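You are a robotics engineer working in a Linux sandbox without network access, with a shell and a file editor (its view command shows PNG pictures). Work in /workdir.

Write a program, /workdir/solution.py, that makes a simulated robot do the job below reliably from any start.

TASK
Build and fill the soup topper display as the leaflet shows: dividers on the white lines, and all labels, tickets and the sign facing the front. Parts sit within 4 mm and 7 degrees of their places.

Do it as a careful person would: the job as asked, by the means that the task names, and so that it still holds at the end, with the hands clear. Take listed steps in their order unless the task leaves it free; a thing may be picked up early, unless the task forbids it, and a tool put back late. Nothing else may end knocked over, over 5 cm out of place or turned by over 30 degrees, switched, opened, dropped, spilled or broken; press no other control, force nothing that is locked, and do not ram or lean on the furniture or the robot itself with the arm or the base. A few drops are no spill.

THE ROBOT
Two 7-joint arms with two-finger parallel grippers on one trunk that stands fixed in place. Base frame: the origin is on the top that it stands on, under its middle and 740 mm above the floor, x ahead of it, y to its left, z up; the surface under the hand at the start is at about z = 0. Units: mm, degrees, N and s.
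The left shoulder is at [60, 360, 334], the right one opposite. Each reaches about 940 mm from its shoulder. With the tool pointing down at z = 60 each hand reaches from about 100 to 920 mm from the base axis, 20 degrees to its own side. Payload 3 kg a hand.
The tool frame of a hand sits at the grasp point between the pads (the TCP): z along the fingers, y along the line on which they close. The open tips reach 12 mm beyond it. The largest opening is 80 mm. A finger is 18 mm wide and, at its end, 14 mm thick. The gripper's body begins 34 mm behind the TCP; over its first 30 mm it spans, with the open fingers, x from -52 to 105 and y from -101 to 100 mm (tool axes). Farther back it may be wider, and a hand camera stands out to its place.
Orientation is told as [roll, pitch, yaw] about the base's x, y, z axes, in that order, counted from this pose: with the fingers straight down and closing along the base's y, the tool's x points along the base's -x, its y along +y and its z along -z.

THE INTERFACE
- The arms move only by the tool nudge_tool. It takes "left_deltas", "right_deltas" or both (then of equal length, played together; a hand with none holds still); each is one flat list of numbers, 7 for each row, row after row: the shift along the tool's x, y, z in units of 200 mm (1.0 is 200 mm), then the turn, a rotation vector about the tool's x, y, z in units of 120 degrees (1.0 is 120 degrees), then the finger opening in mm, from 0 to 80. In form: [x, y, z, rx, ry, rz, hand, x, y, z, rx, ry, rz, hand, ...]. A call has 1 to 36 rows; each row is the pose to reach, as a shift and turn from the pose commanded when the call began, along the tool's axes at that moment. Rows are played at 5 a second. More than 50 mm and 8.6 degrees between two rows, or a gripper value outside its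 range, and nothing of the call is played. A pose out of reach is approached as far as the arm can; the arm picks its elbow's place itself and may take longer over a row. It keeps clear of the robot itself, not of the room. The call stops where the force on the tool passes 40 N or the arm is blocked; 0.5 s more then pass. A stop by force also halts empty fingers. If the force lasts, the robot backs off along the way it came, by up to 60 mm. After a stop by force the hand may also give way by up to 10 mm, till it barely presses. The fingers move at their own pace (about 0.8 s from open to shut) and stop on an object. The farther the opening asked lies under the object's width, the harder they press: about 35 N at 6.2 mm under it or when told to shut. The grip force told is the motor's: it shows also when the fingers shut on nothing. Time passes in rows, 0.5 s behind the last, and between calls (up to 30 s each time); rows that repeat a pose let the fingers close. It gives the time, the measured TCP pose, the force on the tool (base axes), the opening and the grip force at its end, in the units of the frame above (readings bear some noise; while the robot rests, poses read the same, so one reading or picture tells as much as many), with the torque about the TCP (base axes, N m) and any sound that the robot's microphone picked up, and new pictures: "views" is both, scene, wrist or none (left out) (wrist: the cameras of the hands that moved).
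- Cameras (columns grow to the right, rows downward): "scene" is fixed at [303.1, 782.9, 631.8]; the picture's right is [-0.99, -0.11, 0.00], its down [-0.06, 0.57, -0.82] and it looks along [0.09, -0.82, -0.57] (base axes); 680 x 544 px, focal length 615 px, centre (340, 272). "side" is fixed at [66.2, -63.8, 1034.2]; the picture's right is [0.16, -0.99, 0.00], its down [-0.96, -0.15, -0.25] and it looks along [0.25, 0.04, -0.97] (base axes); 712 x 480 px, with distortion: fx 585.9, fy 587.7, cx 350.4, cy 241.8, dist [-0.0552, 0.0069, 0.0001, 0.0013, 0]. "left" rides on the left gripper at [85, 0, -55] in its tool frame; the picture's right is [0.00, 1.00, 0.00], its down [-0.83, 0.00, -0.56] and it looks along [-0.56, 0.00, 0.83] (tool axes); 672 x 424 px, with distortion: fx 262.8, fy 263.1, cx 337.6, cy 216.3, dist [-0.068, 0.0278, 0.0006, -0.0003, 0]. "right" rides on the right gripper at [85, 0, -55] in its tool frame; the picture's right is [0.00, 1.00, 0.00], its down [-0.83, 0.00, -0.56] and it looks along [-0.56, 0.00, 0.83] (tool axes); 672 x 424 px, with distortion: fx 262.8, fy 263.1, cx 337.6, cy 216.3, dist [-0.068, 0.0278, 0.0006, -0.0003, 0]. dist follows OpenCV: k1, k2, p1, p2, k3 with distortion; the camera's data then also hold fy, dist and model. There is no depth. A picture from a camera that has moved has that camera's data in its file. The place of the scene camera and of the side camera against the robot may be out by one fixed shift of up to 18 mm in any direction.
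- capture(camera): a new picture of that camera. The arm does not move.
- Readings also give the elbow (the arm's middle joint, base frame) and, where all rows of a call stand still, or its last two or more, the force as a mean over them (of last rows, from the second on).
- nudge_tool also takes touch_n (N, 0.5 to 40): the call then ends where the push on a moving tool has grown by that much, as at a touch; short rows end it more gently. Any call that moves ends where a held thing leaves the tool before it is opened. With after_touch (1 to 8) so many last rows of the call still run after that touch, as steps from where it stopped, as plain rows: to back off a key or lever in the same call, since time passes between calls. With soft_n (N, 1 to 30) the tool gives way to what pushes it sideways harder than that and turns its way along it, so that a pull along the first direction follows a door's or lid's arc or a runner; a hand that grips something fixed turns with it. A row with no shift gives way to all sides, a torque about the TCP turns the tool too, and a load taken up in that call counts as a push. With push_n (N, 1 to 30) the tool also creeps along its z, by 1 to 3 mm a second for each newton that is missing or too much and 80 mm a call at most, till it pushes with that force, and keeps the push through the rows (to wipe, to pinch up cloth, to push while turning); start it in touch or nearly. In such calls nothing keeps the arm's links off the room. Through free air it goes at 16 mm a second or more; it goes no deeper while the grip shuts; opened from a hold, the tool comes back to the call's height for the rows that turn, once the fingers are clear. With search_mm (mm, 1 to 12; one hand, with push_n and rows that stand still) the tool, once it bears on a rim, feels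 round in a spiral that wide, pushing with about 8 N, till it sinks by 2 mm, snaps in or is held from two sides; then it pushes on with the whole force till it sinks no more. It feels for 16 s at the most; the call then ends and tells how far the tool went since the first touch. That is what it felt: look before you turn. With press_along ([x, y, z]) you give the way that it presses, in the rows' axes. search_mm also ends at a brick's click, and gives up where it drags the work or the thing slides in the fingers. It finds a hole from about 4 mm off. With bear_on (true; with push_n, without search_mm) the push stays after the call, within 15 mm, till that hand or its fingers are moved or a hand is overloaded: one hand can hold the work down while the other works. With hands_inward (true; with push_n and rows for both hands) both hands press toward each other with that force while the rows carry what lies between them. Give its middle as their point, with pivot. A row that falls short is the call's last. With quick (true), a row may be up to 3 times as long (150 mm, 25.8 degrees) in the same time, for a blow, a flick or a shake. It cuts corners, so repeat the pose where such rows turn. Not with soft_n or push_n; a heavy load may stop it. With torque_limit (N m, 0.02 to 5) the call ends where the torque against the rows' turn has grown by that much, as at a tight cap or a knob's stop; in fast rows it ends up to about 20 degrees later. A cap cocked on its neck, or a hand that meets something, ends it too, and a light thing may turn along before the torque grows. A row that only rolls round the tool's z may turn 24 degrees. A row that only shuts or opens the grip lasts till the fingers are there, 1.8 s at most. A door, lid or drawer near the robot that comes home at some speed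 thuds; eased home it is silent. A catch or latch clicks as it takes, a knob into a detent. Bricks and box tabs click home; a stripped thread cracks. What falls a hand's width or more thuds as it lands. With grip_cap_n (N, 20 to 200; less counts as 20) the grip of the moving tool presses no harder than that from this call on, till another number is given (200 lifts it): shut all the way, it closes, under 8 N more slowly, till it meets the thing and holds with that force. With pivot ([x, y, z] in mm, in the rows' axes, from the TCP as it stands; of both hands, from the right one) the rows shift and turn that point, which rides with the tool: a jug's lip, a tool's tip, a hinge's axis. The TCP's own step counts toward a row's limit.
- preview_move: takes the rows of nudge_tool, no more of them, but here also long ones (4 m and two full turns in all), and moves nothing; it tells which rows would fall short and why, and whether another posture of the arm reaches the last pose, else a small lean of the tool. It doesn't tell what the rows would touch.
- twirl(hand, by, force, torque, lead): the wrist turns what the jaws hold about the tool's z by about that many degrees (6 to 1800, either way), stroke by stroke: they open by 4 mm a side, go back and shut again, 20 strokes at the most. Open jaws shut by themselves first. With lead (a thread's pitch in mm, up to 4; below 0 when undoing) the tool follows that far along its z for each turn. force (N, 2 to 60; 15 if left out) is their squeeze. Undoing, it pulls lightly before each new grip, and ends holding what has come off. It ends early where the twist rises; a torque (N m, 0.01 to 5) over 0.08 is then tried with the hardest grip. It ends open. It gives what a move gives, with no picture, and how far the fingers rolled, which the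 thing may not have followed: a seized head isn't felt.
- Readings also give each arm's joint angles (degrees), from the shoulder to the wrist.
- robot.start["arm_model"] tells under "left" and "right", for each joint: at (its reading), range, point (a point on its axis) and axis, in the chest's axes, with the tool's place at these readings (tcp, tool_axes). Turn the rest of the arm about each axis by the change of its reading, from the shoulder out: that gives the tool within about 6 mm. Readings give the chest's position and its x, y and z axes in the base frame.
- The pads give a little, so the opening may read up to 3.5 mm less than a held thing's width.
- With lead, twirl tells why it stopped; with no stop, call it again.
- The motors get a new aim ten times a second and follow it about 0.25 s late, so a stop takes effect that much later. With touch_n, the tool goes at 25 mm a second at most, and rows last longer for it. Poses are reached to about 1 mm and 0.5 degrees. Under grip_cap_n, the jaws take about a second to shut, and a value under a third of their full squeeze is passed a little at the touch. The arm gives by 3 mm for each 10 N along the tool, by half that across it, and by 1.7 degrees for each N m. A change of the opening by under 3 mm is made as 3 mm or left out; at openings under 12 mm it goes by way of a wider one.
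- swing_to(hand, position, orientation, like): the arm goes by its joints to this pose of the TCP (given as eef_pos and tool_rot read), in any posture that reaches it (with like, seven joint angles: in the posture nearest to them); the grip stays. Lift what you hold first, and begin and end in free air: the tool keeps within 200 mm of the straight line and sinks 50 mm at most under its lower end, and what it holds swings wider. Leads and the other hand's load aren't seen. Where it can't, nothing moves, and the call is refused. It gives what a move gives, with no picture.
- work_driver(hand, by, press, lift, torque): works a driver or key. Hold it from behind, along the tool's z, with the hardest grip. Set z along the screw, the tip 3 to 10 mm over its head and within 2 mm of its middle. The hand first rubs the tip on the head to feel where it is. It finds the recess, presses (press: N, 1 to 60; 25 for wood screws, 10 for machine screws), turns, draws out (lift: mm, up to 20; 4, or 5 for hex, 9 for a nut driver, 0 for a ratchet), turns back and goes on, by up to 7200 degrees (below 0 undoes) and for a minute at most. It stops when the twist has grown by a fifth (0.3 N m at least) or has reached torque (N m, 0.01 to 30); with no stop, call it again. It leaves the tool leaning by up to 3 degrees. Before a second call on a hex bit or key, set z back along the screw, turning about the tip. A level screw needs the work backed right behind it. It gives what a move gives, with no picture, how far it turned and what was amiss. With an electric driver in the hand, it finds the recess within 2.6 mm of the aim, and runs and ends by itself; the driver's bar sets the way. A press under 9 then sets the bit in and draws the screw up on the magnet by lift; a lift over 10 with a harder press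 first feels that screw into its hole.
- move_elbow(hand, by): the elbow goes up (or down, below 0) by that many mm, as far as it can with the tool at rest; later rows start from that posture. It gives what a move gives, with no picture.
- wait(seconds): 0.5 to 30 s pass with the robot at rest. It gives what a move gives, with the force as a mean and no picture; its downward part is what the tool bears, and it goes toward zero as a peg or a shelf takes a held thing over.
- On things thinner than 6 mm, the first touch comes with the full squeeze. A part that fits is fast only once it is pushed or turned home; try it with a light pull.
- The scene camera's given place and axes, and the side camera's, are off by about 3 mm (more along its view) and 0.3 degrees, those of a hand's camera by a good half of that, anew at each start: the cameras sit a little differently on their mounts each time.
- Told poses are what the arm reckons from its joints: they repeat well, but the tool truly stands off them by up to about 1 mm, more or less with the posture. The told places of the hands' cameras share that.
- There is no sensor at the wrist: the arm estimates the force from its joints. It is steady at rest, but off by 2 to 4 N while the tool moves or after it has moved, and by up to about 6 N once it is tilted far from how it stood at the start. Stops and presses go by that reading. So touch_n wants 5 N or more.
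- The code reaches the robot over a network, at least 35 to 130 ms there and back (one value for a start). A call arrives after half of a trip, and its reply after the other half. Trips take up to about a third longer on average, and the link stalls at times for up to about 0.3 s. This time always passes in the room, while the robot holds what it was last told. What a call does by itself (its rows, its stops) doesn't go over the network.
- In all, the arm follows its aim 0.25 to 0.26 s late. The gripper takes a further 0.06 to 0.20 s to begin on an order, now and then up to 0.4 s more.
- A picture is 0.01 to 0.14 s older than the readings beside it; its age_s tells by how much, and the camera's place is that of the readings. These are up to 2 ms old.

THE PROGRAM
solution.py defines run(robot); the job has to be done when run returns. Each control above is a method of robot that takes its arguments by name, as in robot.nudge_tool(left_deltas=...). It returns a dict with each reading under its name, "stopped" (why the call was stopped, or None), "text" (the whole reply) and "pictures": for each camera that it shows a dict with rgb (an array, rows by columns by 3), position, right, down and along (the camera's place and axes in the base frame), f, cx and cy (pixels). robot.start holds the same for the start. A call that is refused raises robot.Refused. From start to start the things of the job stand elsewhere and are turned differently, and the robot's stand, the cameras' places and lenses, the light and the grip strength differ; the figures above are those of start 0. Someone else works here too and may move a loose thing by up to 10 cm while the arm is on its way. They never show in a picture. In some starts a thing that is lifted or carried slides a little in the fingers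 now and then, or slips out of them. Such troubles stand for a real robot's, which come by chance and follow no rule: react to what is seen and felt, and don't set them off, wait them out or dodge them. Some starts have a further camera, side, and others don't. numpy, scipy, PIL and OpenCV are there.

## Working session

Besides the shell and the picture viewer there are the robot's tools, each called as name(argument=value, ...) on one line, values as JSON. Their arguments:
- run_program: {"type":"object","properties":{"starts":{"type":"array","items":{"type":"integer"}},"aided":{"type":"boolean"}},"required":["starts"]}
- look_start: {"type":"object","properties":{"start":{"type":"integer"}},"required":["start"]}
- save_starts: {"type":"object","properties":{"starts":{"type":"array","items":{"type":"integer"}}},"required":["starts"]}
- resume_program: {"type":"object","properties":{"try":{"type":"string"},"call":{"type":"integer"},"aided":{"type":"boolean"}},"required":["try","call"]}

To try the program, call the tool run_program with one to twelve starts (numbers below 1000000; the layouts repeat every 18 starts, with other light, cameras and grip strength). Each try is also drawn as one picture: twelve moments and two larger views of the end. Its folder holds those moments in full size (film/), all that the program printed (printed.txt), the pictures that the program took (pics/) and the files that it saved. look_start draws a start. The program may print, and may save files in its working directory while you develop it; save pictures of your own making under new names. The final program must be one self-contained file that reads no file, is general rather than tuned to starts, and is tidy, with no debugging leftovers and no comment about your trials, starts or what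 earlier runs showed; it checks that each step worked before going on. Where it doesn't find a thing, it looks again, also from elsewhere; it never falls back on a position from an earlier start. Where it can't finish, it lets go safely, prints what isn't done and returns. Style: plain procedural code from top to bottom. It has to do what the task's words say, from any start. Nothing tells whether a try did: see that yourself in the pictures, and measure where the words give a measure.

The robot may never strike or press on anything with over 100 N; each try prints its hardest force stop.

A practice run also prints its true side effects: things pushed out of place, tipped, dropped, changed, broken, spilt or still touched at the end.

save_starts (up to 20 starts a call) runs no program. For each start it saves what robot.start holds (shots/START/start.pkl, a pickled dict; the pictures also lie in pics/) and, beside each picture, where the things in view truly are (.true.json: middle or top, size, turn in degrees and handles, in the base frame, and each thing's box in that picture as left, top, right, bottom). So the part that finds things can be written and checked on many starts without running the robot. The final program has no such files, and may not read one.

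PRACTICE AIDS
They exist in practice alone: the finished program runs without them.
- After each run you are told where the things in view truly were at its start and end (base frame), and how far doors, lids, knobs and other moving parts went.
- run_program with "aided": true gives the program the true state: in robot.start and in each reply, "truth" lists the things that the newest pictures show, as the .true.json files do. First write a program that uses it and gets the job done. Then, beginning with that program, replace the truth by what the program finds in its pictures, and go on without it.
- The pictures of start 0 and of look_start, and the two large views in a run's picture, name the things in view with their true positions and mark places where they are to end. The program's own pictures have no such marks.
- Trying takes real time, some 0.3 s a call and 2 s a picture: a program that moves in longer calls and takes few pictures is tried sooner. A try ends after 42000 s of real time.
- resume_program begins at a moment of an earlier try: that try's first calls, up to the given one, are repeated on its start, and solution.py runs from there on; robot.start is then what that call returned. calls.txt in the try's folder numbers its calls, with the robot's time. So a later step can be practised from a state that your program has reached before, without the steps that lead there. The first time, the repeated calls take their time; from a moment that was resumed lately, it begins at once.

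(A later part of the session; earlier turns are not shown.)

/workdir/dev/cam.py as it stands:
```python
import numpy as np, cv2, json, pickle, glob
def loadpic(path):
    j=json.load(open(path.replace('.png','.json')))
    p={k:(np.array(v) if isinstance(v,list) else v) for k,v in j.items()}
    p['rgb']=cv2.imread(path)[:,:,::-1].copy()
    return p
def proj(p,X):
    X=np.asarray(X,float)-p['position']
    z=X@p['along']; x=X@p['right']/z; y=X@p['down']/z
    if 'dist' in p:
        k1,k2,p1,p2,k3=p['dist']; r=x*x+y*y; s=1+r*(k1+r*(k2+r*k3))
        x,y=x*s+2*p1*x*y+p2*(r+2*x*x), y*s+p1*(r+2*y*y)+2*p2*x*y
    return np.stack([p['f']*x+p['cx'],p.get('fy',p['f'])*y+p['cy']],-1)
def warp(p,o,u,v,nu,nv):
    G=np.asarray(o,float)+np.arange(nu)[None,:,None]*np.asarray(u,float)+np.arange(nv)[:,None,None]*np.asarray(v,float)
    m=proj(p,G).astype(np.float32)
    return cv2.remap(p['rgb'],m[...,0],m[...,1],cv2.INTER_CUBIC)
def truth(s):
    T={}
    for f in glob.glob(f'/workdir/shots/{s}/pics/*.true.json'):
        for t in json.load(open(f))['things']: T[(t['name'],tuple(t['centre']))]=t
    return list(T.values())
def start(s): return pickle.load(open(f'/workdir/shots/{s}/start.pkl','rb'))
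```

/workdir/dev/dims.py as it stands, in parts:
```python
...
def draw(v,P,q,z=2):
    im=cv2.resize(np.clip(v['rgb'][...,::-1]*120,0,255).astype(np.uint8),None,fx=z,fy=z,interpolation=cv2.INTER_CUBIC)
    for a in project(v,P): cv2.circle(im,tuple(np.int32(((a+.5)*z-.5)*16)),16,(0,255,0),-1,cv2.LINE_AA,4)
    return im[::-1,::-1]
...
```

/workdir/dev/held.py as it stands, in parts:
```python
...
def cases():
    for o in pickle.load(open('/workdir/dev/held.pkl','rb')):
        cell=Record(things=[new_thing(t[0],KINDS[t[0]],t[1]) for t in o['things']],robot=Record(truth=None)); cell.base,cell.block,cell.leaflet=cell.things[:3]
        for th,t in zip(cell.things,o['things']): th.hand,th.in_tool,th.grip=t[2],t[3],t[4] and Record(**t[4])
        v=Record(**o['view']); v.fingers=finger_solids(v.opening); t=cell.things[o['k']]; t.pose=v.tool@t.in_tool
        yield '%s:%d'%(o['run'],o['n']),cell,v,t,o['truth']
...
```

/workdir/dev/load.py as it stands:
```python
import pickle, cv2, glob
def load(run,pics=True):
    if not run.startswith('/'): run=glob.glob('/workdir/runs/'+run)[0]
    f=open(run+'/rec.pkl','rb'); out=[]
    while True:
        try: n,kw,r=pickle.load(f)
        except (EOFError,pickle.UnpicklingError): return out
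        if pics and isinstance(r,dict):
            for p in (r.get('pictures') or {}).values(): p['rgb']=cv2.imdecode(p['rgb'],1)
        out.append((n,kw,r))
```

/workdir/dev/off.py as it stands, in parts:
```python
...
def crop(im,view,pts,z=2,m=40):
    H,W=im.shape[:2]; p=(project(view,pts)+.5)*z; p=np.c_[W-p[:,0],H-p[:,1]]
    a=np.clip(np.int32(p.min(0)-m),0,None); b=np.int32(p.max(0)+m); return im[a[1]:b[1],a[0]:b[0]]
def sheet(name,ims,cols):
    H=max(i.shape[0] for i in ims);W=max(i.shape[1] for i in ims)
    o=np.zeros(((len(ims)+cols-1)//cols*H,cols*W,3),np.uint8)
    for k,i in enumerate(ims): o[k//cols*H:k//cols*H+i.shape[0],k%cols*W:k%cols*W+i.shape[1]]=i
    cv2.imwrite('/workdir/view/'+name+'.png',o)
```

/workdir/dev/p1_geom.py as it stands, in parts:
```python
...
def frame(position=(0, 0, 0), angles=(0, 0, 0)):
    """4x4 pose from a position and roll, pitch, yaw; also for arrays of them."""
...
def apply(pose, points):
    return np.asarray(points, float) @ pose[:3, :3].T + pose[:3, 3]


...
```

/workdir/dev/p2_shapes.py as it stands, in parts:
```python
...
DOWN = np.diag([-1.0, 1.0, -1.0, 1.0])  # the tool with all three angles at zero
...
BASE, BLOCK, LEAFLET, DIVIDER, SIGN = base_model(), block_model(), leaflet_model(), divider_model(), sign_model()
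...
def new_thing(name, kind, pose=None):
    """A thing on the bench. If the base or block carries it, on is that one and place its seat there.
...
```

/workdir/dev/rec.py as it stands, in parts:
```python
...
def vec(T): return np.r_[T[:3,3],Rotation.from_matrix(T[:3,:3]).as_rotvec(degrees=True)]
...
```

```bash
cd /workdir && cat dev/p5*.py dev/t52.py dev/held.py dev/off.py dev/rec.py
```

```text
# ---------------------------------------------------------------- keeping clear of things

def hand_bounds(opening):
    """Boxes around the hand in the tool frame, each with the margin that it keeps."""
    rows = [(-22, 22, -101, 101, -80, -34, 5), (-31, 31, -101, 101, -112, -65, 5),  # body
            (-52, -20, -18, 18, -82, -45, 3), (72, 112, -20, 20, -85, -48, 5), (25, 95, -14, 14, -115, -70, 5),
            (-46, 46, -90, 90, -155, -110, 5), (-52, 52, -52, 52, -290, -150, 5)]  # wrist
    for side in (1, -1):
        for x, y0, y1, z0, z1 in ((9, 0, 14, -8, 12), (10, 2, 20, -21, -8), (11, 6, 26, -34, -21)):
            rows.append((-x, x, *sorted(side * (opening / 2 + y) for y in (y0, y1)), z0, z1, 1))
    return np.array(rows, float)


@lru_cache
def hand_model(opening):
    """The hand as a thing, for the other one to keep clear of."""
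    return model(None, (160, 200, 300), [box(*row[:6].reshape(3, 2), step=6) for row in hand_bounds(opening)])


def box_distance(points, bounds):
    """Distance of each box from each point; below 0 inside."""
    bounds = np.float32(bounds)
    x, y, z = [np.maximum(bounds[:, 2 * k, None] - along, along - bounds[:, 2 * k + 1, None])
               for k, along in enumerate(np.float32(points.T))]
    outside = np.sqrt(np.maximum(x, 0) ** 2 + np.maximum(y, 0) ** 2 + np.maximum(z, 0) ** 2)
    return outside + np.minimum(np.maximum(np.maximum(x, y), z), 0)


def points_within(scene, pose, low, high):
    """The scene's points that lie in a box, in the frame of the pose, and the things that they belong to."""
    x, y, z = local = pose[:3, :3].T @ scene.points.T - (pose[:3, 3] @ pose[:3, :3])[:, None]
    near = (x > low[0]) & (x < high[0]) & (y > low[1]) & (y < high[1]) & (z > low[2]) & (z < high[2])
    return local[:, near].T, scene.owners[near]


def forearm(cell, hand, tool):
    """Points along the forearm, with the elbow up."""
    joint, axis = apply(tool, (0, 0, -207)), tool[:3, 2]
    back = cell.shoulder[hand] + (0, 0, 300) - joint
    wrist = joint + 88 * unit(back - axis * (back @ axis))
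    out = wrist - cell.shoulder[hand]
    length = np.linalg.norm(out)
    along = np.clip((length ** 2 + 327 ** 2 - 393 ** 2) / (2 * length), -327, 327)
    up = unit(np.array([0, 0, 1.0]) - unit(out) * unit(out)[2])
    elbow = cell.shoulder[hand] + unit(out) * along + up * np.sqrt(327 ** 2 - along ** 2)
    return wrist + np.outer((0, 0.2, 0.4), elbow - wrist)


def obstacles(cell, *but, more=()):
    """The surface points of all that stands about, and the thing that each belongs to."""
    things = [*others(cell, *but), *more]
    points = np.vstack([apply(thing.pose, thing.kind.cloud) for thing in things])
    owners = np.repeat(np.arange(len(things)), [len(thing.kind.cloud) for thing in things])
    tall = (points[:, 2] > 110) & np.array([thing.kind is not ARM_FOOT for thing in things])[owners]
    return Record(things=things, points=np.asfortranarray(points), owners=owners, tall=points[tall], tall_owners=owners[tall])


def load_room(scene, kind, pose):
    """How far a thing at that pose is from all else."""
    points = points_within(scene, pose, *span(kind.middle, kind.size + 60))[0]
    floor = apply(pose, np.vstack([solid.corners for solid in kind.solids]))[:, 2].min()
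    return min(floor, box_distance(points, kind.bounds).min(initial=30))


def hand_room(cell, scene, hand, tool, opening):
    """How much room the hand has to each thing of the scene, and last to the bench and its walls."""
    bounds = hand_bounds(opening)
    room = np.full(len(scene.things) + 1, 30.0)
    points, owners = points_within(scene, tool, (-85, -135, -320), (145, 135, 45))
    np.minimum.at(room, owners, (box_distance(points, bounds) - bounds[:, 6:]).min(0))
    np.minimum.at(room, scene.tall_owners, cdist(forearm(cell, hand, tool), scene.tall).min(0) - 68)
    middles = apply(tool, (bounds[:, 0:6:2] + bounds[:, 1:6:2]) / 2)
    halves = (bounds[:, 1:6:2] - bounds[:, 0:6:2]) / 2 @ np.abs(tool[:3, :3]).T + bounds[:, 6:]
    (_, back), (right, _) = bench(cell)
    room[-1] = min(30, (middles - halves)[:, 2].min(), back - 8 - (middles + halves)[:, 0].max(),
                   (middles - halves)[:, 1].min() - right - 8)
    return room


def foot_room(cell, tool):
    """How far a hand's body and camera are from the axis of the nearer arm's foot."""
    feet = np.array([(*shoulder[:2], tool[2, 3] - back * tool[2, 2])
                     for shoulder in cell.shoulder.values() for back in (50, 100)])
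    if np.linalg.norm(feet - tool[:3, 3], axis=1).min() > 280:
        return 150.0
    return float(box_distance((feet - tool[:3, 3]) @ tool[:3, :3], hand_bounds(0)[:4]).min())


def hands_clear(still, opening, tool, other_opening):
    """Whether a hand can come straight in to a tool pose, and the still one then draw straight back."""
    bounds, cloud = hand_bounds(other_opening), hand_model(round(opening)).cloud
    for back, other_back in ((0, 0), (0, 20), (0, 45), (20, 0), (45, 0)):
        local = np.linalg.inv(tool @ frame((0, 0, -other_back))) @ still @ frame((0, 0, -back))
        if (box_distance(apply(local, cloud), bounds) - bounds[:, 6:]).min() < 2:
            return False
    return True


def room_at(cell, scene, hand, station, opening, load=None):
    """The least room of the hand and of its load, which is a kind and its pose in the tool."""
    tool = tool_at(station)
    room = hand_room(cell, scene, hand, tool, opening).min()
    return room if load is None else min(room, load_room(scene, load[0], tool @ load[1]))


def safe_height(cell):
    """How high an empty hand travels: higher while a thing may be anywhere."""
    return 190 if any(thing.pose is None for thing in cell.things) else 140


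def pushed_out(cell, hand, station, reach):
    """The station moved away from the mast and the arms' feet, to where the hand can turn freely."""
    station, own, other = np.array(station, float), cell.shoulder[hand][:2], cell.shoulder[OTHER[hand]][:2]
    for centre, least, most in [(np.zeros(2), 200, None), (other, 250, None), (own, reach, 730)] * 3:
        away = station[:2] - centre
        station[:2] = centre + unit(away) * np.clip(np.linalg.norm(away), least, most)
    return station


def bowed(cell, hand, start, end, reach=330):
    """Stations from near one station to near another, which keep at least that reach from the shoulder."""
    start, end = [pushed_out(cell, hand, station, reach) for station in (start, end)]
    return [pushed_out(cell, hand, start + (end - start) * k / 3, reach) for k in range(4)]


def route(cell, scene, hand, start, end, opening, load=None, reach=330):
    """The lowest clear way from one station to another, as stations without the first; or None."""
    ends = [room_at(cell, scene, hand, station, opening, load) for station in (start, end)]
    if ends[1] < -3:
        return None
    far = np.linalg.norm(start[:3] - end[:3]) > 60 or np.abs(start[3:] - end[3:]).max() > 20
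    lowest = max(min(start[2], end[2]), safe_height(cell) if load is None and far else 0)
    for height in lowest + np.array([0, 15, 30, 50, 75, 100, 135, 175, 220, 280]):
        ups = [np.r_[station[:2], max(station[2], height), station[3:]] for station in (start, end)]
        middle = bowed(cell, hand, *ups, reach) if far else ups
        for way in ([*middle, end], [ups[0], *middle, ups[1], end]):
            for station in between([start, *way], 14, 7):
                needed = min(12, *(min(room - 1, 4) + max(0, np.linalg.norm(station[:2] - at[:2]) - 15) / 5
                                   for room, at in zip(ends, (start, end))))
                if room_at(cell, scene, hand, station, opening, load) < needed:
                    break
            else:
                return way
    return None


def unwind(cell, hand, room):
    """Bring an arm that has wound itself up back to a posture with its elbow up, in swings that the room allows."""
    arm, third = cell.arm[hand], np.eye(7)[2]
    for _ in range(4):
        now = joints_now(cell, hand)
        tool, angles = arm_pose(arm, now)[0], now
        while abs(angles[2]) > 3:
            trial = joints_for(cell, hand, angles - 3 * third * np.sign(angles), tool, 1 - third)
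            if (trial is None or np.abs(trial - arm.limits).min() < min(2, np.abs(now - arm.limits).min())
                    or np.dot(gap(tool, arm_pose(arm, (trial + now) / 2)[0]), (1, 3)) > room - 8):
                break
            angles = trial
        if abs(angles[2] - now[2]) > 12:
            with suppress(cell.robot.Refused):
                cell.readings = cell.robot.swing_to(hand=hand, position=cell.readings[hand + "_eef_pos"],
                                                    orientation=cell.readings[hand + "_tool_rot"], like=angles.tolist())
            follow_load(cell, hand)
            log("   unwound", np.int32(now), np.int32(angles), np.int32(joints_now(cell, hand)), "room", room)  #dev
        if abs(joints_now(cell, hand)[2] - now[2]) < 6:
            break


def surroundings(cell, hand):
    """What a hand has to keep clear of, how wide its fingers stand, and its load."""
    thing, other = held_by(cell, hand), OTHER[hand]
    beside = new_thing("hand", hand_model(round(cell.readings[other + "_grip_width"])), tool_now(cell, other))
    return (obstacles(cell, thing, more=[] if cell.parked[other] else [beside]),
            max(cell.opening[hand], cell.readings[hand + "_grip_width"]), thing and (thing.kind, thing.in_tool))


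def way_to(cell, hand, end, onward=()):
    """A clear way that the arm can follow, with what it holds, to a station and on through others; or None."""
    if any(np.linalg.norm(end - vain) < 8 for vain in cell.stopped[hand]):
        return None
    scene, opening, load = surroundings(cell, hand)
    if cell.parked[OTHER[hand]]:
        unwind(cell, hand, room_at(cell, scene, hand, station_now(cell, hand), opening, load))
    for reach in (330, 450, 550):
        way = route(cell, scene, hand, station_now(cell, hand), end, opening, load, reach)
        if way is not None and in_reach(cell, hand, [*way, *onward]):
            return way
    return None


def swing_home(cell, hand):
    """Take an arm that has no way on back to its first posture by its joints, rising till that swing is clear."""
    arm, start = cell.arm[hand], cell.robot.start
    for _ in range(4):
        (scene, opening, load), now = surroundings(cell, hand), joints_now(cell, hand)
        poses = [arm_pose(arm, now + (arm.at - now) * share) for share in np.linspace(0, 1, 30)]
        if all(room_at(cell, scene, hand, station_of(cell, hand, tool), opening, load) > 15
               and joints[3, 1] > elbow_limit(cell, hand) for tool, _, joints in poses):
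            cell.readings = cell.robot.swing_to(hand=hand, position=start[hand + "_eef_pos"],
                                                orientation=start[hand + "_tool_rot"], like=arm.at.tolist())
            cell.parked[hand] = False
            follow_load(cell, hand)
            log("  SWUNG", hand, np.int32(now), np.int32(joints_now(cell, hand)))  #dev
            return
        higher = station_now(cell, hand) + (0, 0, 60, 0, 0, 0)
        if not (higher[2] < 480 and room_at(cell, scene, hand, higher, opening, load) > 5
                and in_reach(cell, hand, [higher]) and move(cell, hand, [higher])):
            return


def travel(cell, hand, end, onward=()):
    """Take the hand, with what it holds, to a station, but only if it can then go on through the onward ones."""
    way = way_to(cell, hand, np.array(end, float), onward)
    if way is None:
        raise NoWay("there is no clear way for the " + hand + " hand")
    if not move(cell, hand, way, step=30 if held_by(cell, hand) else 45):
        cell.stopped[hand].append(way[-1])
        raise Setback("the " + hand + " hand was stopped on its way")


def park(cell, hand):
    """Take a hand out of the other one's way; an arm that cannot rise at once first goes aside."""
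    if not cell.parked[hand]:
        (_, back), (right, _) = bench(cell)
        spots = {"left": (320, 680, 430, 0, 0, 40), "right": (min(600, back - 130), right + 170, 500, 0, 0, 0)}
        try:
            travel(cell, hand, spots[hand])
        except NoWay:
            cell.stopped[hand] = [end for end in cell.stopped[hand] if end[2] < 400]
            travel(cell, hand, (min(540, back - 200), 250 * SIDE[hand], 340, 0, 0, 0))
            travel(cell, hand, spots[hand])
        cell.parked[hand] = True


def take_over(cell, hand):
    park(cell, OTHER[hand])
    cell.working = hand


def draw_up(cell):
    """Raise hands that are low: straight up, else drawn back along the fingers or away from the robot."""
    for hand in SIDE:
        now, height = station_now(cell, hand), safe_height(cell) + 10
        if now[2] < height - 13:
            up, back = np.r_[now[:2], height, now[3:]], np.r_[apply(tool_at(now), (0, 0, -40)), now[3:]]
            out = pushed_out(cell, hand, up, 400)
            ways = [[up], [back, np.r_[back[:2], up[2:]]], [now + (0, 0, 40, 0, 0, 0), out], [back, out], [back]]
            with suppress(Setback):
                move(cell, hand, next((way for way in ways if in_reach(cell, hand, way)), [up]), 20)
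from held import *
import off,collections
for a in sys.argv[1:]:
    if '=' in a: k,x=a.split('='); off.P[k]=eval(x)
rng=np.random.default_rng(0); S=collections.defaultdict(lambda:[0,0]); bad=[]
for tag,cell,v,t,tr in cases():
    p0=t.pose.copy(); e=apply(p0,t.kind.middle)-tr['centre']; tilt=np.degrees(np.arccos(min(1,p0[2,2]))); kind=t.name.split()[-1]
    def run(p):
        t.in_tool=np.linalg.inv(v.tool)@p; t.pose=p; s=locate_load(cell,v,t); return s,t.pose
    if np.abs(e).max()<2.1 and abs(tilt-tr['tilt'])<2.1:
        s,p=run(p0); S[kind,'still'][0]+=not s; S[kind,'still'][1]+=1
        if s: bad.append('FA %s %s %s'%(tag,t.name,np.round(np.hstack(locate_load.info),2)))
        if 'fa' in sys.argv: continue
        for name,m in (('down',(0,rng.uniform(3,14),rng.normal()*1.5)),('turn',(rng.normal()*2,rng.uniform(0,6),rng.choice([-1,1])*rng.uniform(4,12)))):
            p=frame((0,0,m[1]))@v.tool@frame((m[0],0,0),(0,m[2],0))@np.linalg.inv(v.tool)@p0
            s,p=run(p); foot=np.linalg.inv(p0)@p; ok=np.linalg.norm(foot[:2,3])<2.2 and abs(foot[2,3])<2.5 and gap(p,p0)[1]<3.1 or kind=='bottle' and np.linalg.norm(foot[:3,3])<3.2
            S[kind,name][0]+=ok; S[kind,name][1]+=1
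            if not ok and name=='down': bad.append('miss %s %s %s -> %s left %s'%(tag,kind,np.round(m,1),np.round(np.hstack(locate_load.info),2),np.round(vec(foot),0)))
    elif 'v' in sys.argv:
        s,p=run(p0); print(tag,t.name,'err',np.round(e,1),'tilt %.0f/%d'%(tilt,tr['tilt']),'->',s,np.round(apply(p,t.kind.middle)-tr['centre'],1),'%.0f'%np.degrees(np.arccos(min(1,p[2,2]))))
print(' '.join('%s.%s %d/%d'%(*k,*x) for k,x in sorted(S.items()))); print('\n'.join(bad[:int(os.environ.get('N',14))]))
# data set of held things: python3 held.py -> held.pkl ; cases() yields (tag, cell, view, thing, truth offset)
from off import *
import pickle,glob,os
def collect():
    out=pickle.load(open('held.pkl','rb')) if os.path.exists('held.pkl') else []; have={o['run'] for o in out}
    for f in sorted(glob.glob('/workdir/runs/*/rec.pkl')):
        run=f.split('/')[-2]
        if run in have or run<'014' or run[:3] in('019','020'): continue
        try:
            for n,_,cell,v,t in snaps(run,'locate_load'):
                w=t.name.split(); c=apply(v.tool@t.in_tool,t.kind.middle); T=[x for x in cell.robot.truth or [] if w[0] in x['name'] and w[-1] in x['name']]
                if not T: continue
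                tr=min(T,key=lambda x:np.linalg.norm(x['centre']-c))
                out.append(dict(run=run,n=n,truth=tr,k=cell.things.index(t),things=[(o.name,o.pose,o.hand,o.in_tool,o.grip and vars(o.grip)) for o in cell.things],view={k:x for k,x in vars(v).items() if k!='fingers'}))
        except Exception as e: print(run,repr(e)[:80])
    pickle.dump(out,open('held.pkl','wb')); print(len(out))
def cases():
    for o in pickle.load(open('/workdir/dev/held.pkl','rb')):
        cell=Record(things=[new_thing(t[0],KINDS[t[0]],t[1]) for t in o['things']],robot=Record(truth=None)); cell.base,cell.block,cell.leaflet=cell.things[:3]
        for th,t in zip(cell.things,o['things']): th.hand,th.in_tool,th.grip=t[2],t[3],t[4] and Record(**t[4])
        v=Record(**o['view']); v.fingers=finger_solids(v.opening); t=cell.things[o['k']]; t.pose=v.tool@t.in_tool
        yield '%s:%d'%(o['run'],o['n']),cell,v,t,o['truth']
if __name__=='__main__': collect()
import sys,time; sys.path.insert(0,'/workdir/dev')
import glob as _g
for _f in sorted(_g.glob('/workdir/dev/p[0-9]_*.py')): exec(compile(open(_f).read(),_f,'exec'))
from load import load
from cam import truth
def mkcell(start):
    cell=SimpleNamespace(readings=start,grey={},correction={h:np.eye(4) for h in SIDE},mount={},opening={'left':80,'right':80},shoulder={'left':np.array([60,360,334.]),'right':np.array([60,-360,334.])})
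    for h in SIDE: cell.mount[h]=np.linalg.inv(tool_now(cell,h))@told_camera(start['pictures'][h])
    cell.base,cell.block,cell.leaflet=new_thing('base',BASE),new_thing('block',BLOCK),new_thing('leaflet',LEAFLET)
    cell.things=[cell.base,cell.block,cell.leaflet,new_thing('mast',MAST,np.eye(4))]+[new_thing('foot',ARM_FOOT,frame((60,y,0))) for y in (360,-360)]
    return cell
def views_of(cell,R):
    V=[]
    for n,kw,r in R:
        if n=='capture': V.append(make_view(cell,kw['camera'],r['pictures'][kw['camera']])); V[-1].truth=r.get('truth')
        elif isinstance(r,dict) and 'left_eef_pos' in r: cell.readings=r
    return V
def yaw(p): return float(np.degrees(np.arctan2(p[1,0],p[0,0])))
def draw(cell,v,things=None,z=2,allc=False):
    im=cv2.resize(np.clip((v.rgb*v.gain)[...,::-1]*125,0,255).astype(np.uint8),None,fx=z,fy=z,interpolation=cv2.INTER_CUBIC)
    for t in things or others(cell):
        P=t.kind.cloud if t.kind.colour is None else outline(cell,v,t,t.pose)[:,:3]
        for a in project(v,apply(t.pose,P)):
            if abs(a).max()<2000: cv2.circle(im,tuple(np.int32(((a+.5)*z-.5)*16)),12,(255,255,0),-1,cv2.LINE_AA,4)
    return im[::-1,::-1]
def log(*a):
    if VERB: print(*[np.round(x,1).tolist() if isinstance(x,(np.ndarray,float)) else x for x in a])
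VERB=False
_src=open('/workdir/dev/rec.py').read(); exec(_src[_src.index('def vec'):_src.index('def _snap')])
KINDS={'base':BASE,'block':BLOCK,'leaflet':LEAFLET,'mast':MAST,'arm foot':ARM_FOOT,'divider':DIVIDER,'sign':SIGN,**PRODUCTS,**{c+' ticket':k for c,k in TICKETS.items()}}
def snaps(run,which=None):
    """yields (call number, function, cell, view, thing) as they stood when the function was called"""
    R=load(run); n=0; start=R[0][2]; rd=start; pic={}; tr=None; shots={}
    for name,kw,r in R[1:]:
        if name.startswith('snap:'):
            if which and name[5:]!=which: continue
            cell=new_cell(SimpleNamespace(start=start,truth=tr)); cell.readings=rd
            cell.correction,cell.grey,cell.bench_middle=kw['correction'],kw['grey'],kw['bench']
            cell.things=[new_thing(t[0],KINDS[t[0]],t[1]) for t in kw['things']]
            for th,t in zip(cell.things,kw['things']):
                th.on=None if t[2] is None else cell.things[t[2]]; th.place,th.hand,th.in_tool,th.grip=t[3:7]; th.grip=Record(**th.grip) if isinstance(th.grip,dict) else th.grip
                for q,v in t[7].items(): setattr(th,q,v)
            cell.base,cell.block,cell.leaflet=cell.things[:3]; cell.args=kw['args']
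            cell.views=[]
            for m,camera in kw.get('views',[]):
                cell.readings=shots[m][1]; cell.views.append(make_view(cell,*list(shots[m][0].items())[0])); cell.views[-1].camera=camera
            cell.readings=rd
            yield n,name[5:],cell,make_view(cell,kw['hand'],pic[kw['hand']]),cell.things[kw['thing']]
        elif isinstance(r,dict):
            n+=1; tr=r.get('truth') or tr
            if name=='capture': pic.update(r['pictures']); shots[n]=(r['pictures'],rd)
            elif 'left_eef_pos' in r: rd=r
def crop(im,view,pts,z=2,m=40):
    H,W=im.shape[:2]; p=(project(view,pts)+.5)*z; p=np.c_[W-p[:,0],H-p[:,1]]
    a=np.clip(np.int32(p.min(0)-m),0,None); b=np.int32(p.max(0)+m); return im[a[1]:b[1],a[0]:b[0]]
def sheet(name,ims,cols):
    H=max(i.shape[0] for i in ims);W=max(i.shape[1] for i in ims)
    o=np.zeros(((len(ims)+cols-1)//cols*H,cols*W,3),np.uint8)
    for k,i in enumerate(ims): o[k//cols*H:k//cols*H+i.shape[0],k%cols*W:k%cols*W+i.shape[1]]=i
    cv2.imwrite('/workdir/view/'+name+'.png',o)
# development only: records every call of a try
import pickle as _pickle, time as _time
class _Rec:
    def __init__(s, robot):
        s._r=robot; s.start=robot.start; s.Refused=robot.Refused; s._f=open('rec.pkl','wb'); s.n=0; s.truth=robot.start.get('truth'); s._put('start',{},robot.start)
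    def _put(s,name,kw,r):
        if isinstance(r,dict) and r.get('pictures'):
            r=dict(r); r['pictures']={k:{**p,'rgb':cv2.imencode('.png',p['rgb'],[cv2.IMWRITE_PNG_COMPRESSION,1])[1]} for k,p in r['pictures'].items()}
        _pickle.dump((name,kw,r),s._f); s._f.flush()
    def __getattr__(s,name):
        def call(**kw):
            try: r=getattr(s._r,name)(**kw)
            except s.Refused as e:
                s._put(name,kw,'refused: '+str(e)); log('REFUSED',name,str(e)[:200]); raise
            s.n+=1
            if r.get('truth'): s.truth=r['truth']
            s._put(name,kw,r)
            if r.get('stopped'): log('   stop:',r['stopped'][:150])
            for l in r['text'].split('\n'):
                if name!='preview_move' and ('reach' in l or 'hear' in l or 'sound' in l.lower()): log('   text:',l[:200])
            return r
        return call
_log=[None,None]
def log(*a):
    if _log[0] is None: _log[0]=open('log.txt','w')
    a=[np.round(x,1).tolist() if isinstance(x,(np.ndarray,float)) else x for x in a]
    print('[%d]'%(_log[1].n if _log[1] else 0),*a,file=_log[0],flush=True)
_run=run
def run(robot):
    import traceback
    _log[1]=_Rec(robot); t=_time.process_time()
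    try: _run(_log[1])
    except Exception:
        log(traceback.format_exc()); print(traceback.format_exc()[-400:])
    log('cpu',_time.process_time()-t)
def yaw(p): return float(np.degrees(np.arctan2(p[1,0],p[0,0])))
def vec(T): return np.r_[T[:3,3],Rotation.from_matrix(T[:3,:3]).as_rotvec(degrees=True)]
def err(cell,thing,pose):
    T=getattr(cell.robot,'truth',None) or []; w=thing.name.split(); c=apply(pose,thing.kind.middle)
    T=[t for t in T if w[0] in t['name'] and w[-1] in t['name']]
    if not T: return ''
    t=min(T,key=lambda t:np.linalg.norm(t['centre']-c)); d=wrap(yaw(pose)-t['yaw']-90)
    if thing.kind is DIVIDER: d=wrap(2*d)/2
    return 'ERR %s %.1f tilt %.1f/%s'%(np.round(c-t['centre'],1).tolist(),d,np.degrees(np.arccos(min(1,pose[2,2]))),t['tilt'])
def _snap(name):
    f=globals()[name]
    def g(cell,views,thing,*a,**k):
        view=views[-1] if isinstance(views,list) else views
        ix=lambda t:None if t is None else [o is t for o in cell.things].index(True)
        st=dict(things=[(t.name,t.pose,ix(t.on),t.place,t.hand,t.in_tool,t.grip and dict(vars(t.grip)),{q:getattr(t,q) for q in ('last_pose',) if hasattr(t,q)}) for t in cell.things],thing=ix(thing),
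                correction=dict(cell.correction),grey=dict(cell.grey),hand=view.hand,bench=cell.bench_middle,args=(a,k),views=[(v.number,v.camera) for v in (views if isinstance(views,list) else [views])])
        _log[1]._put('snap:'+name,st,None)
        return f(cell,views,thing,*a,**k)
    globals()[name]=g
for _n in ('locate','locate_load','find_anyhow'): _snap(_n)
_look=look
def look(cell,hand):
    v=_look(cell,hand); v.number=_log[1].n; return v
```

```bash
cd /workdir/dev && N=22 python3 t52.py; cat t50.py; grep -n "def free_height" -A14 p7_plan.py; grep -n "def way_in" -A12 p7_plan.py
```

```text
bottle.down 12/12 bottle.still 12/12 bottle.turn 12/12 carton.down 31/37 carton.still 37/37 carton.turn 24/37 divider.down 32/62 divider.still 61/62 divider.turn 22/62 sign.down 1/3 sign.still 3/3 sign.turn 1/3 ticket.down 12/21 ticket.still 21/21 ticket.turn 5/21
miss 016_start3:69 divider [ 0.  10.4  0.5] -> [ 1.25  1.94  6.   -5.   -3.  ] left [ 5.  0. 14.  0.  2.  0.]
miss 016_start6:104 divider [ 0.  11.7 -1.8] -> [ 1.15  1.76  3.   10.   -2.  ] left [1. 0. 0. 0. 4. 0.]
miss 016_start6:292 divider [0.  5.2 2. ] -> [ 2.3   2.48  1.    2.   -2.  ] left [ 1.  0.  3. -0.  0. -0.]
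miss 017_start10:237 divider [ 0.  11.1 -1.9] -> [0.61 1.57 2.   6.   0.  ] left [ 1.  0.  5.  0.  2. -0.]
miss 017_start10:301 divider [ 0.  13.2  2.5] -> [  0.33   1.45   0.     9.   -11.  ] left [-1.  7.  0.  0.  0.  8.]
miss 017_start10:366 divider [0.  5.6 0.8] -> [ 0.51  1.92 -1.    8.   -1.  ] left [ 1. -2. -0.  0. -0.  0.]
miss 017_start3:79 divider [ 0.  13.2 -1.1] -> [ 0.67  1.93  2.   10.    0.  ] left [-1.  0.  3. -0. -1. -0.]
miss 017_start3:103 sign [ 0.  10.9  0.2] -> [ 1.01  1.41  0.   10.    1.  ] left [ 0. -3.  0. -1.  0.  0.]
FA 018_start10:153 divider [1.87 1.95 0.   2.   4.  ]
miss 018_start10:153 divider [0.  9.2 0.1] -> [0.83 1.76 3.   8.   2.  ] left [-4.  0.  0. -0.  2.  0.]
miss 018_start14:88 divider [0.  6.2 0.4] -> [ 1.62  1.69  0.   -4.    0.  ] left [-1.  0. 10. -0. -0.  0.]
miss 018_start14:172 divider [0.  6.2 0.5] -> [ 1.7   1.54  0.   -1.    1.  ] left [-2.  4.  3. -0. -0. -1.]
miss 018_start14:177 divider [ 0.   9.1 -3.5] -> [ 1.34  1.25  1.    1.   -1.  ] left [-2. 10.  5. -0.  0.  4.]
miss 018_start14:181 divider [ 0.  13.   0.6] -> [ 0.92  1.23  2.    6.   -1.  ] left [-3.  3.  9. -0.  0.  0.]
miss 018_start14:187 divider [0.  7.  1.6] -> [2.29 2.24 1.   1.   0.  ] left [-0.  6. -0.  0. -0. -2.]
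miss 018_start14:228 divider [ 0.  13.4 -0. ] -> [ 1.2   1.02  0.    1.   -1.  ] left [-0. -0. 13. -0.  0. -0.]
miss 018_start14:230 divider [0.  8.4 0.8] -> [1.31 1.08 1.   0.   1.  ] left [ 0. -0.  9. -0. -1. -0.]
miss 018_start14:319 ticket [ 0.  13.2 -2.2] -> [0.72 1.29 4.   2.   0.  ] left [-3. -0. 14.  0. -2.  0.]
miss 018_start3:95 divider [ 0.  10.9  0.9] -> [ 1.37  1.86  3.   -2.   -6.  ] left [ 1.  0. 11.  0.  5. -0.]
miss 021_start14:29 divider [ 0.  13.6 -1.4] -> [ 1.41  1.15 -1.    1.   -1.  ] left [-1.  0. 13.  0.  1.  0.]
miss 021_start14:31 divider [ 0.  10.2  1.3] -> [ 1.4   1.19  1.   -1.   -1.  ] left [ 1. -0. 11.  0. -1.  0.]
miss 021_start14:34 divider [ 0.  13.9 -0.5] -> [ 1.5   1.21 -1.    1.   -1.  ] left [-0.  0. 14. -0.  0. -0.]
from off import *
import off
run=sys.argv[1]; want=[int(a) for a in sys.argv[2:]]; ims=[]
for n,f,cell,v,t in snaps(run,'locate_load'):
    if n in want:
        t.pose=v.tool@t.in_tool; p0=t.pose.copy()
        raw=draw(cell,v,[new_thing('x',DIVIDER,frame((0,0,-900)))],2); a=draw(cell,v,[t],2); locate_load(cell,v,t); b=draw(cell,v,[t],2)
        pts=apply(p0,t.kind.cloud)
        ims+=[cv2.resize(c,None,fx=min(1,500/c.shape[1],400/c.shape[0]),fy=min(1,500/c.shape[1],400/c.shape[0]),interpolation=cv2.INTER_AREA) for c in [crop(i,v,pts,2,60) for i in (raw,a,b)]]
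sheet('a',ims,3)
46:def free_height(scene, kind, pose):
47-    """How far a thing has to go straight up from a pose to be clear of all around it."""
48-    return next((height for height in range(12, 170, 3) if load_room(scene, kind, raised(pose, height)) > 6), None)
49-
50-
51-def way_in(cell, hand, tool, height):
52-    """The stations around a tool pose: drawn back, just above it, there, and lifted by the height."""
53-    above = frame(24 * unit((0, 0, 1) - tool[:3, 1] * tool[2, 1])) @ tool
54-    return [station_of(cell, hand, pose) for pose in (above @ frame((0, 0, -41)), above, tool, raised(tool, height + 12))]
55-
56-
57-def room_along(cell, scene, hand, stations, opening):
58-    return np.min([hand_room(cell, scene, hand, tool_at(station), opening)
59-                   for station in [stations[0], *between(stations[:3], 13, 7), *between(stations[2:], 13, 7)]], 0)
60-
51:def way_in(cell, hand, tool, height):
52-    """The stations around a tool pose: drawn back, just above it, there, and lifted by the height."""
53-    above = frame(24 * unit((0, 0, 1) - tool[:3, 1] * tool[2, 1])) @ tool
54-    return [station_of(cell, hand, pose) for pose in (above @ frame((0, 0, -41)), above, tool, raised(tool, height + 12))]
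55-
56-
57-def room_along(cell, scene, hand, stations, opening):
58-    return np.min([hand_room(cell, scene, hand, tool_at(station), opening)
59-                   for station in [stations[0], *between(stations[:3], 13, 7), *between(stations[2:], 13, 7)]], 0)
60-
61-
62-def takes(cell, things):
63-    """Every hand and grip that might take up one of the things."""
```

```bash
cd /workdir/dev && cat > t53.py <<'E'
from held import *
want=sys.argv[1:]; ims=[]
for tag,cell,v,t,tr in cases():
    if tag in want:
        raw=draw(cell,v,[new_thing('x',DIVIDER,frame((0,0,-900)))],1); a=draw(cell,v,[t],1)
        pts=apply(t.pose,t.kind.cloud)
        ims+=[cv2.resize(crop(i,v,pts,1,40),None,fx=1.5,fy=1.5,interpolation=cv2.INTER_CUBIC)[:520,:260] for i in (raw,a)]
        print(tag,np.round(vec(np.linalg.inv(t.in_tool)@DOWN),0))
sheet('a',ims,6)
E
python3 t53.py 016_start3:69 017_start10:237 018_start14:88 018_start14:228 021_start14:29 018_start3:95
```

```text
016_start3:69 [-25.  -0.  32.   0.  -0. 180.]
017_start10:237 [ -0.   0.  31.  -0.   0. 180.]
018_start14:88 [-25.   0.  31. -16.   0. 179.]
018_start14:228 [-25.  -0.  31. -16.   0. 179.]
018_start3:95 [-25.  -0.  31.   0.  -0. 180.]
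021_start14:29 [-25.  -0.  31. -16.   0. 179.]
```

View /workdir/view/a.png

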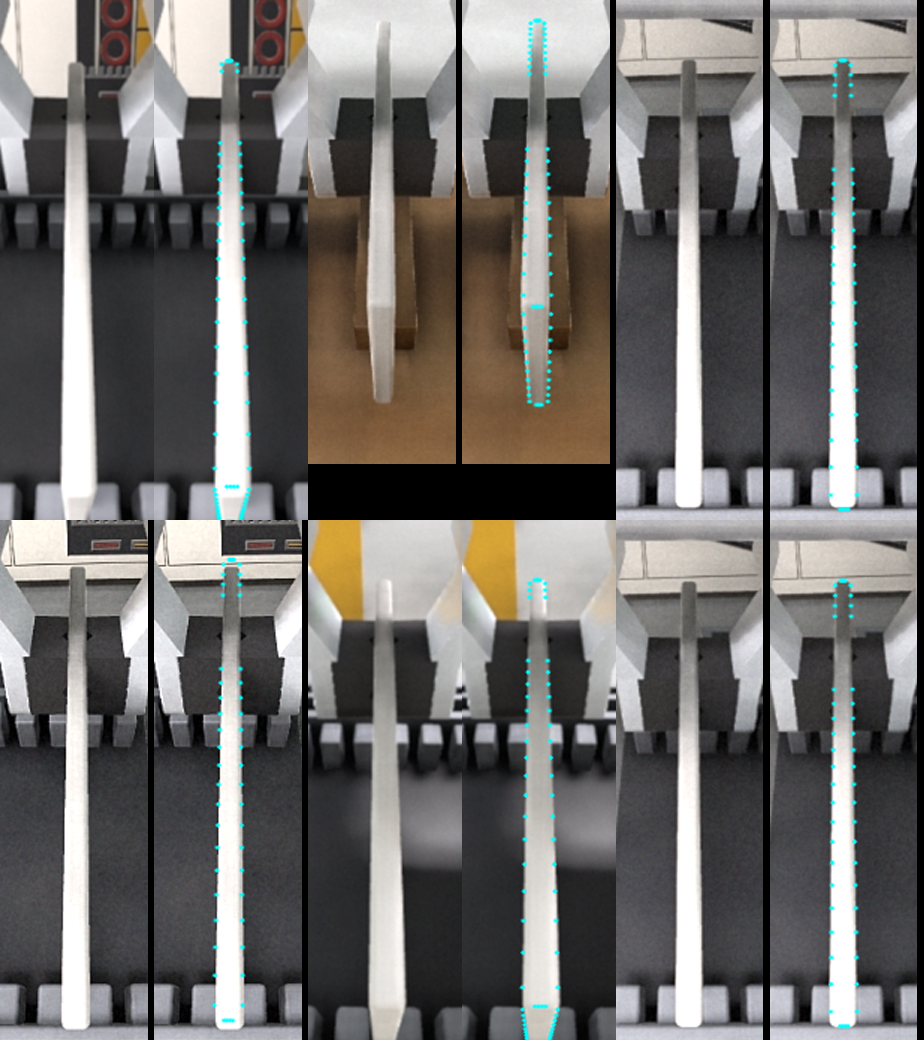

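```bash
cd /workdir/dev && cat > t54.py <<'E'
from load import load
import glob,collections,re
for f in sorted(glob.glob('/workdir/runs/01[4-9]*/rec.pkl')+glob.glob('/workdir/runs/02*/rec.pkl')):
    run=f.split('/')[-2]; n=0
    try: R=load(run)
    except Exception as e: continue
    for name,kw,r in R[1:]:
        if isinstance(r,dict):
            n+=1
            if 'search_mm' in kw: print(run,n,[l[:170] for l in r['text'].split('\n') if not re.match(r'(left|right|chest|time)',l)][:2])
E
python3 t54.py | cut -c1-260 | head -30; grep -n "lowered\|searched\|SLID" ../runs/018_start10/log.txt | cut -c1-130 | head -40
```

```text
018_start10 34 ['the right tool went since the first touch: [-2.4, -2.3, -2.5]', 'stopped in row 2 (right hand): it sank and bears again, or is held from two sides; the commanded pose is now the measured one']
018_start10 40 ['the right tool went since the first touch: [-0.6, -2.3, -1.3]', 'stopped in row 2 (right hand): it sank and bears again, or is held from two sides; the commanded pose is now the measured one']
018_start10 50 ['the right tool went since the first touch: [-2.2, -2.4, -1.9]', 'stopped in row 2 (right hand): it sank and bears again, or is held from two sides; the commanded pose is now the measured one']
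018_start10 56 ['the right tool went since the first touch: [-3.7, -0.5, -0.6]']
018_start10 76 ['the right tool went since the first touch: [-0.1, -0.8, 0.1]']
018_start10 157 ['the right tool went since the first touch: [-1.1, -0.8, -5.1]', 'stopped in row 2 (right hand): it sank and bears again, or is held from two sides; the commanded pose is now the measured one']
018_start10 163 ['the right tool went since the first touch: [-3.8, -1.2, -1.2]']
018_start14 236 ['the left tool went since the first touch: [-3.2, 0.1, -1.1]', 'hardest press of base, trunk or arm so far: 32 N']
020_start10 116 ['the right tool went since the first touch: [0.0, -0.7, -0.1]', 'stopped in row 2 (right hand): it sank and bears again, or is held from two sides; the commanded pose is now the measured one']
020_start15 48 ['the right tool went since the first touch: [1.1, -0.1, -13.0]', 'stopped in row 2 (right hand): it sank and bears again, or is held from two sides; the commanded pose is now the measured one']
021_start14 151 ['the right tool went since the first touch: [-0.4, 0.0, -9.3]', 'stopped in row 2 (right hand): it sank and bears again, or is held from two sides; the commanded pose is now the measured one']
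021_start15 284 ['the right tool went since the first touch: [-0.1, 0.7, -9.5]', 'stopped in row 2 (right hand): it sank and bears again, or is held from two sides; the commanded pose is now the measured one']
021_start3 201 ['the right tool went since the first touch: [-1.9, -2.7, 0.0]']
021_start3 259 ['the right tool went since the first touch: [-0.6, -2.1, -8.7]', 'stopped in row 2 (right hand): it sank and bears again, or is held from two sides; the commanded pose is now the measured one']
021_start3 265 ['the right tool went since the first touch: [-0.9, -2.0, -8.5]', 'stopped in row 2 (right hand): it sank and bears again, or is held from two sides; the commanded pose is now the measured one']
021_start3 273 ['the right tool went since the first touch: [-0.9, -2.7, -8.9]', 'stopped in row 2 (right hand): it sank and bears again, or is held from two sides; the commanded pose is now the measured one']
021_start3 281 ['the right tool went since the first touch: [0.5, -2.3, -8.6]', 'stopped in row 2 (right hand): it sank and bears again, or is held from two sides; the commanded pose is now the measured one']
021_start3 289 ['the right tool went since the first touch: [0.2, -3.9, -9.6]', 'stopped in row 2 (right hand): it sank and bears again, or is held from two sides; the commanded pose is now the measured one']
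021_start3 297 ['the right tool went since the first touch: [0.1, -0.7, -0.3]', 'stopped in row 2 (right hand): it sank and bears again, or is held from two sides; the commanded pose is now the measured one']
021_start3 312 ['the right tool went since the first touch: [-0.7, -2.4, -9.7]', 'stopped in row 2 (right hand): it sank and bears again, or is held from two sides; the commanded pose is now the measured one']
23:[26]     held divider 0.29 0.80 [4.0, 0.1, 2.6, -0.1, -8.9, 0.0] px 5.8 SLID ERR [-1.2, -0.0, 15.1] 0.2 tilt 0.2/4 ERR [-3.2, 0
33:[32]   lowered: short 17.1 lateral [-0.4, 0.6] [0.8, -0.5, -0.4] 2.9
36:[33]   lowered: short 16.0 lateral [-0.6, 1.0] [0.5, -0.1, -0.6] 2.9
38:[34]   searched: [-3.1, -1.0, 13.2] [-0.1, 0.0, 0.1]
44:[38]   lowered: short 14.8 lateral [-0.9, 0.8] [-4.3, -0.1, 1.3] 2.9
47:[39]   lowered: short 14.6 lateral [-1.0, 0.3] [-4.9, 0.1, 2.3] 2.9
49:[40]   searched: [-1.7, -1.9, 13.2] [-0.9, 0.9, 1.1]
61:[48]   lowered: short 15.9 lateral [-0.6, 0.2] [-0.1, -0.3, 0.6] 2.9
64:[49]   lowered: short 15.0 lateral [-1.3, 0.7] [-1.0, -0.4, -0.6] 2.9
66:[50]   searched: [-3.3, -1.2, 12.5] [0.4, 0.6, 0.7]
72:[54]   lowered: short 13.7 lateral [0.4, 0.3] [0.5, -0.9, 1.3] 2.9
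75:[55]   lowered: short 12.9 lateral [0.3, 0.7] [0.3, 0.8, 0.8] 2.9
76:[56]   searched: [-3.4, 0.8, 12.5] [3.1, -7.2, 8.3]
87:[67]     held divider 0.49 0.90 [-3.2, 0.2, 9.0, 0.3, -5.3, 0.1] px 6.1 SLID ERR [3.5, -0.4, 12.9] 0.1 tilt 0.1/5 ERR [0.4, -0.
96:[74]   lowered: short 3.6 lateral [0.3, -0.0] [0.2, -0.7, -1.1] 2.9
99:[75]   lowered: short 3.6 lateral [0.2, 0.1] [-0.3, -0.3, 0.4] 2.9
100:[76]   searched: [0.2, -0.4, 3.9] [-2.7, -2.5, 7.9]
152:[129]   lowered: short 0.9 lateral [-0.5, 0.1] [-0.5, -0.3, 0.3] 4.0
173:[155]   lowered: short 16.9 lateral [0.6, 1.0] [0.2, -0.3, -2.3] 4.0
176:[156]   lowered: short 11.3 lateral [-0.1, 0.4] [-0.7, -0.4, -1.0] 4.0
178:[157]   searched: [-1.5, -0.4, 4.6] [0.0, 0.0, -1.0]
184:[161]   lowered: short 5.9 lateral [0.0, 0.3] [-0.6, 0.4, -0.3] 4.0
187:[162]   lowered: short 5.1 lateral [-0.1, 0.3] [0.4, -0.9, -1.1] 4.0
188:[163]   searched: [-3.9, -0.6, 3.6] [-4.1, 5.8, 7.4]
```

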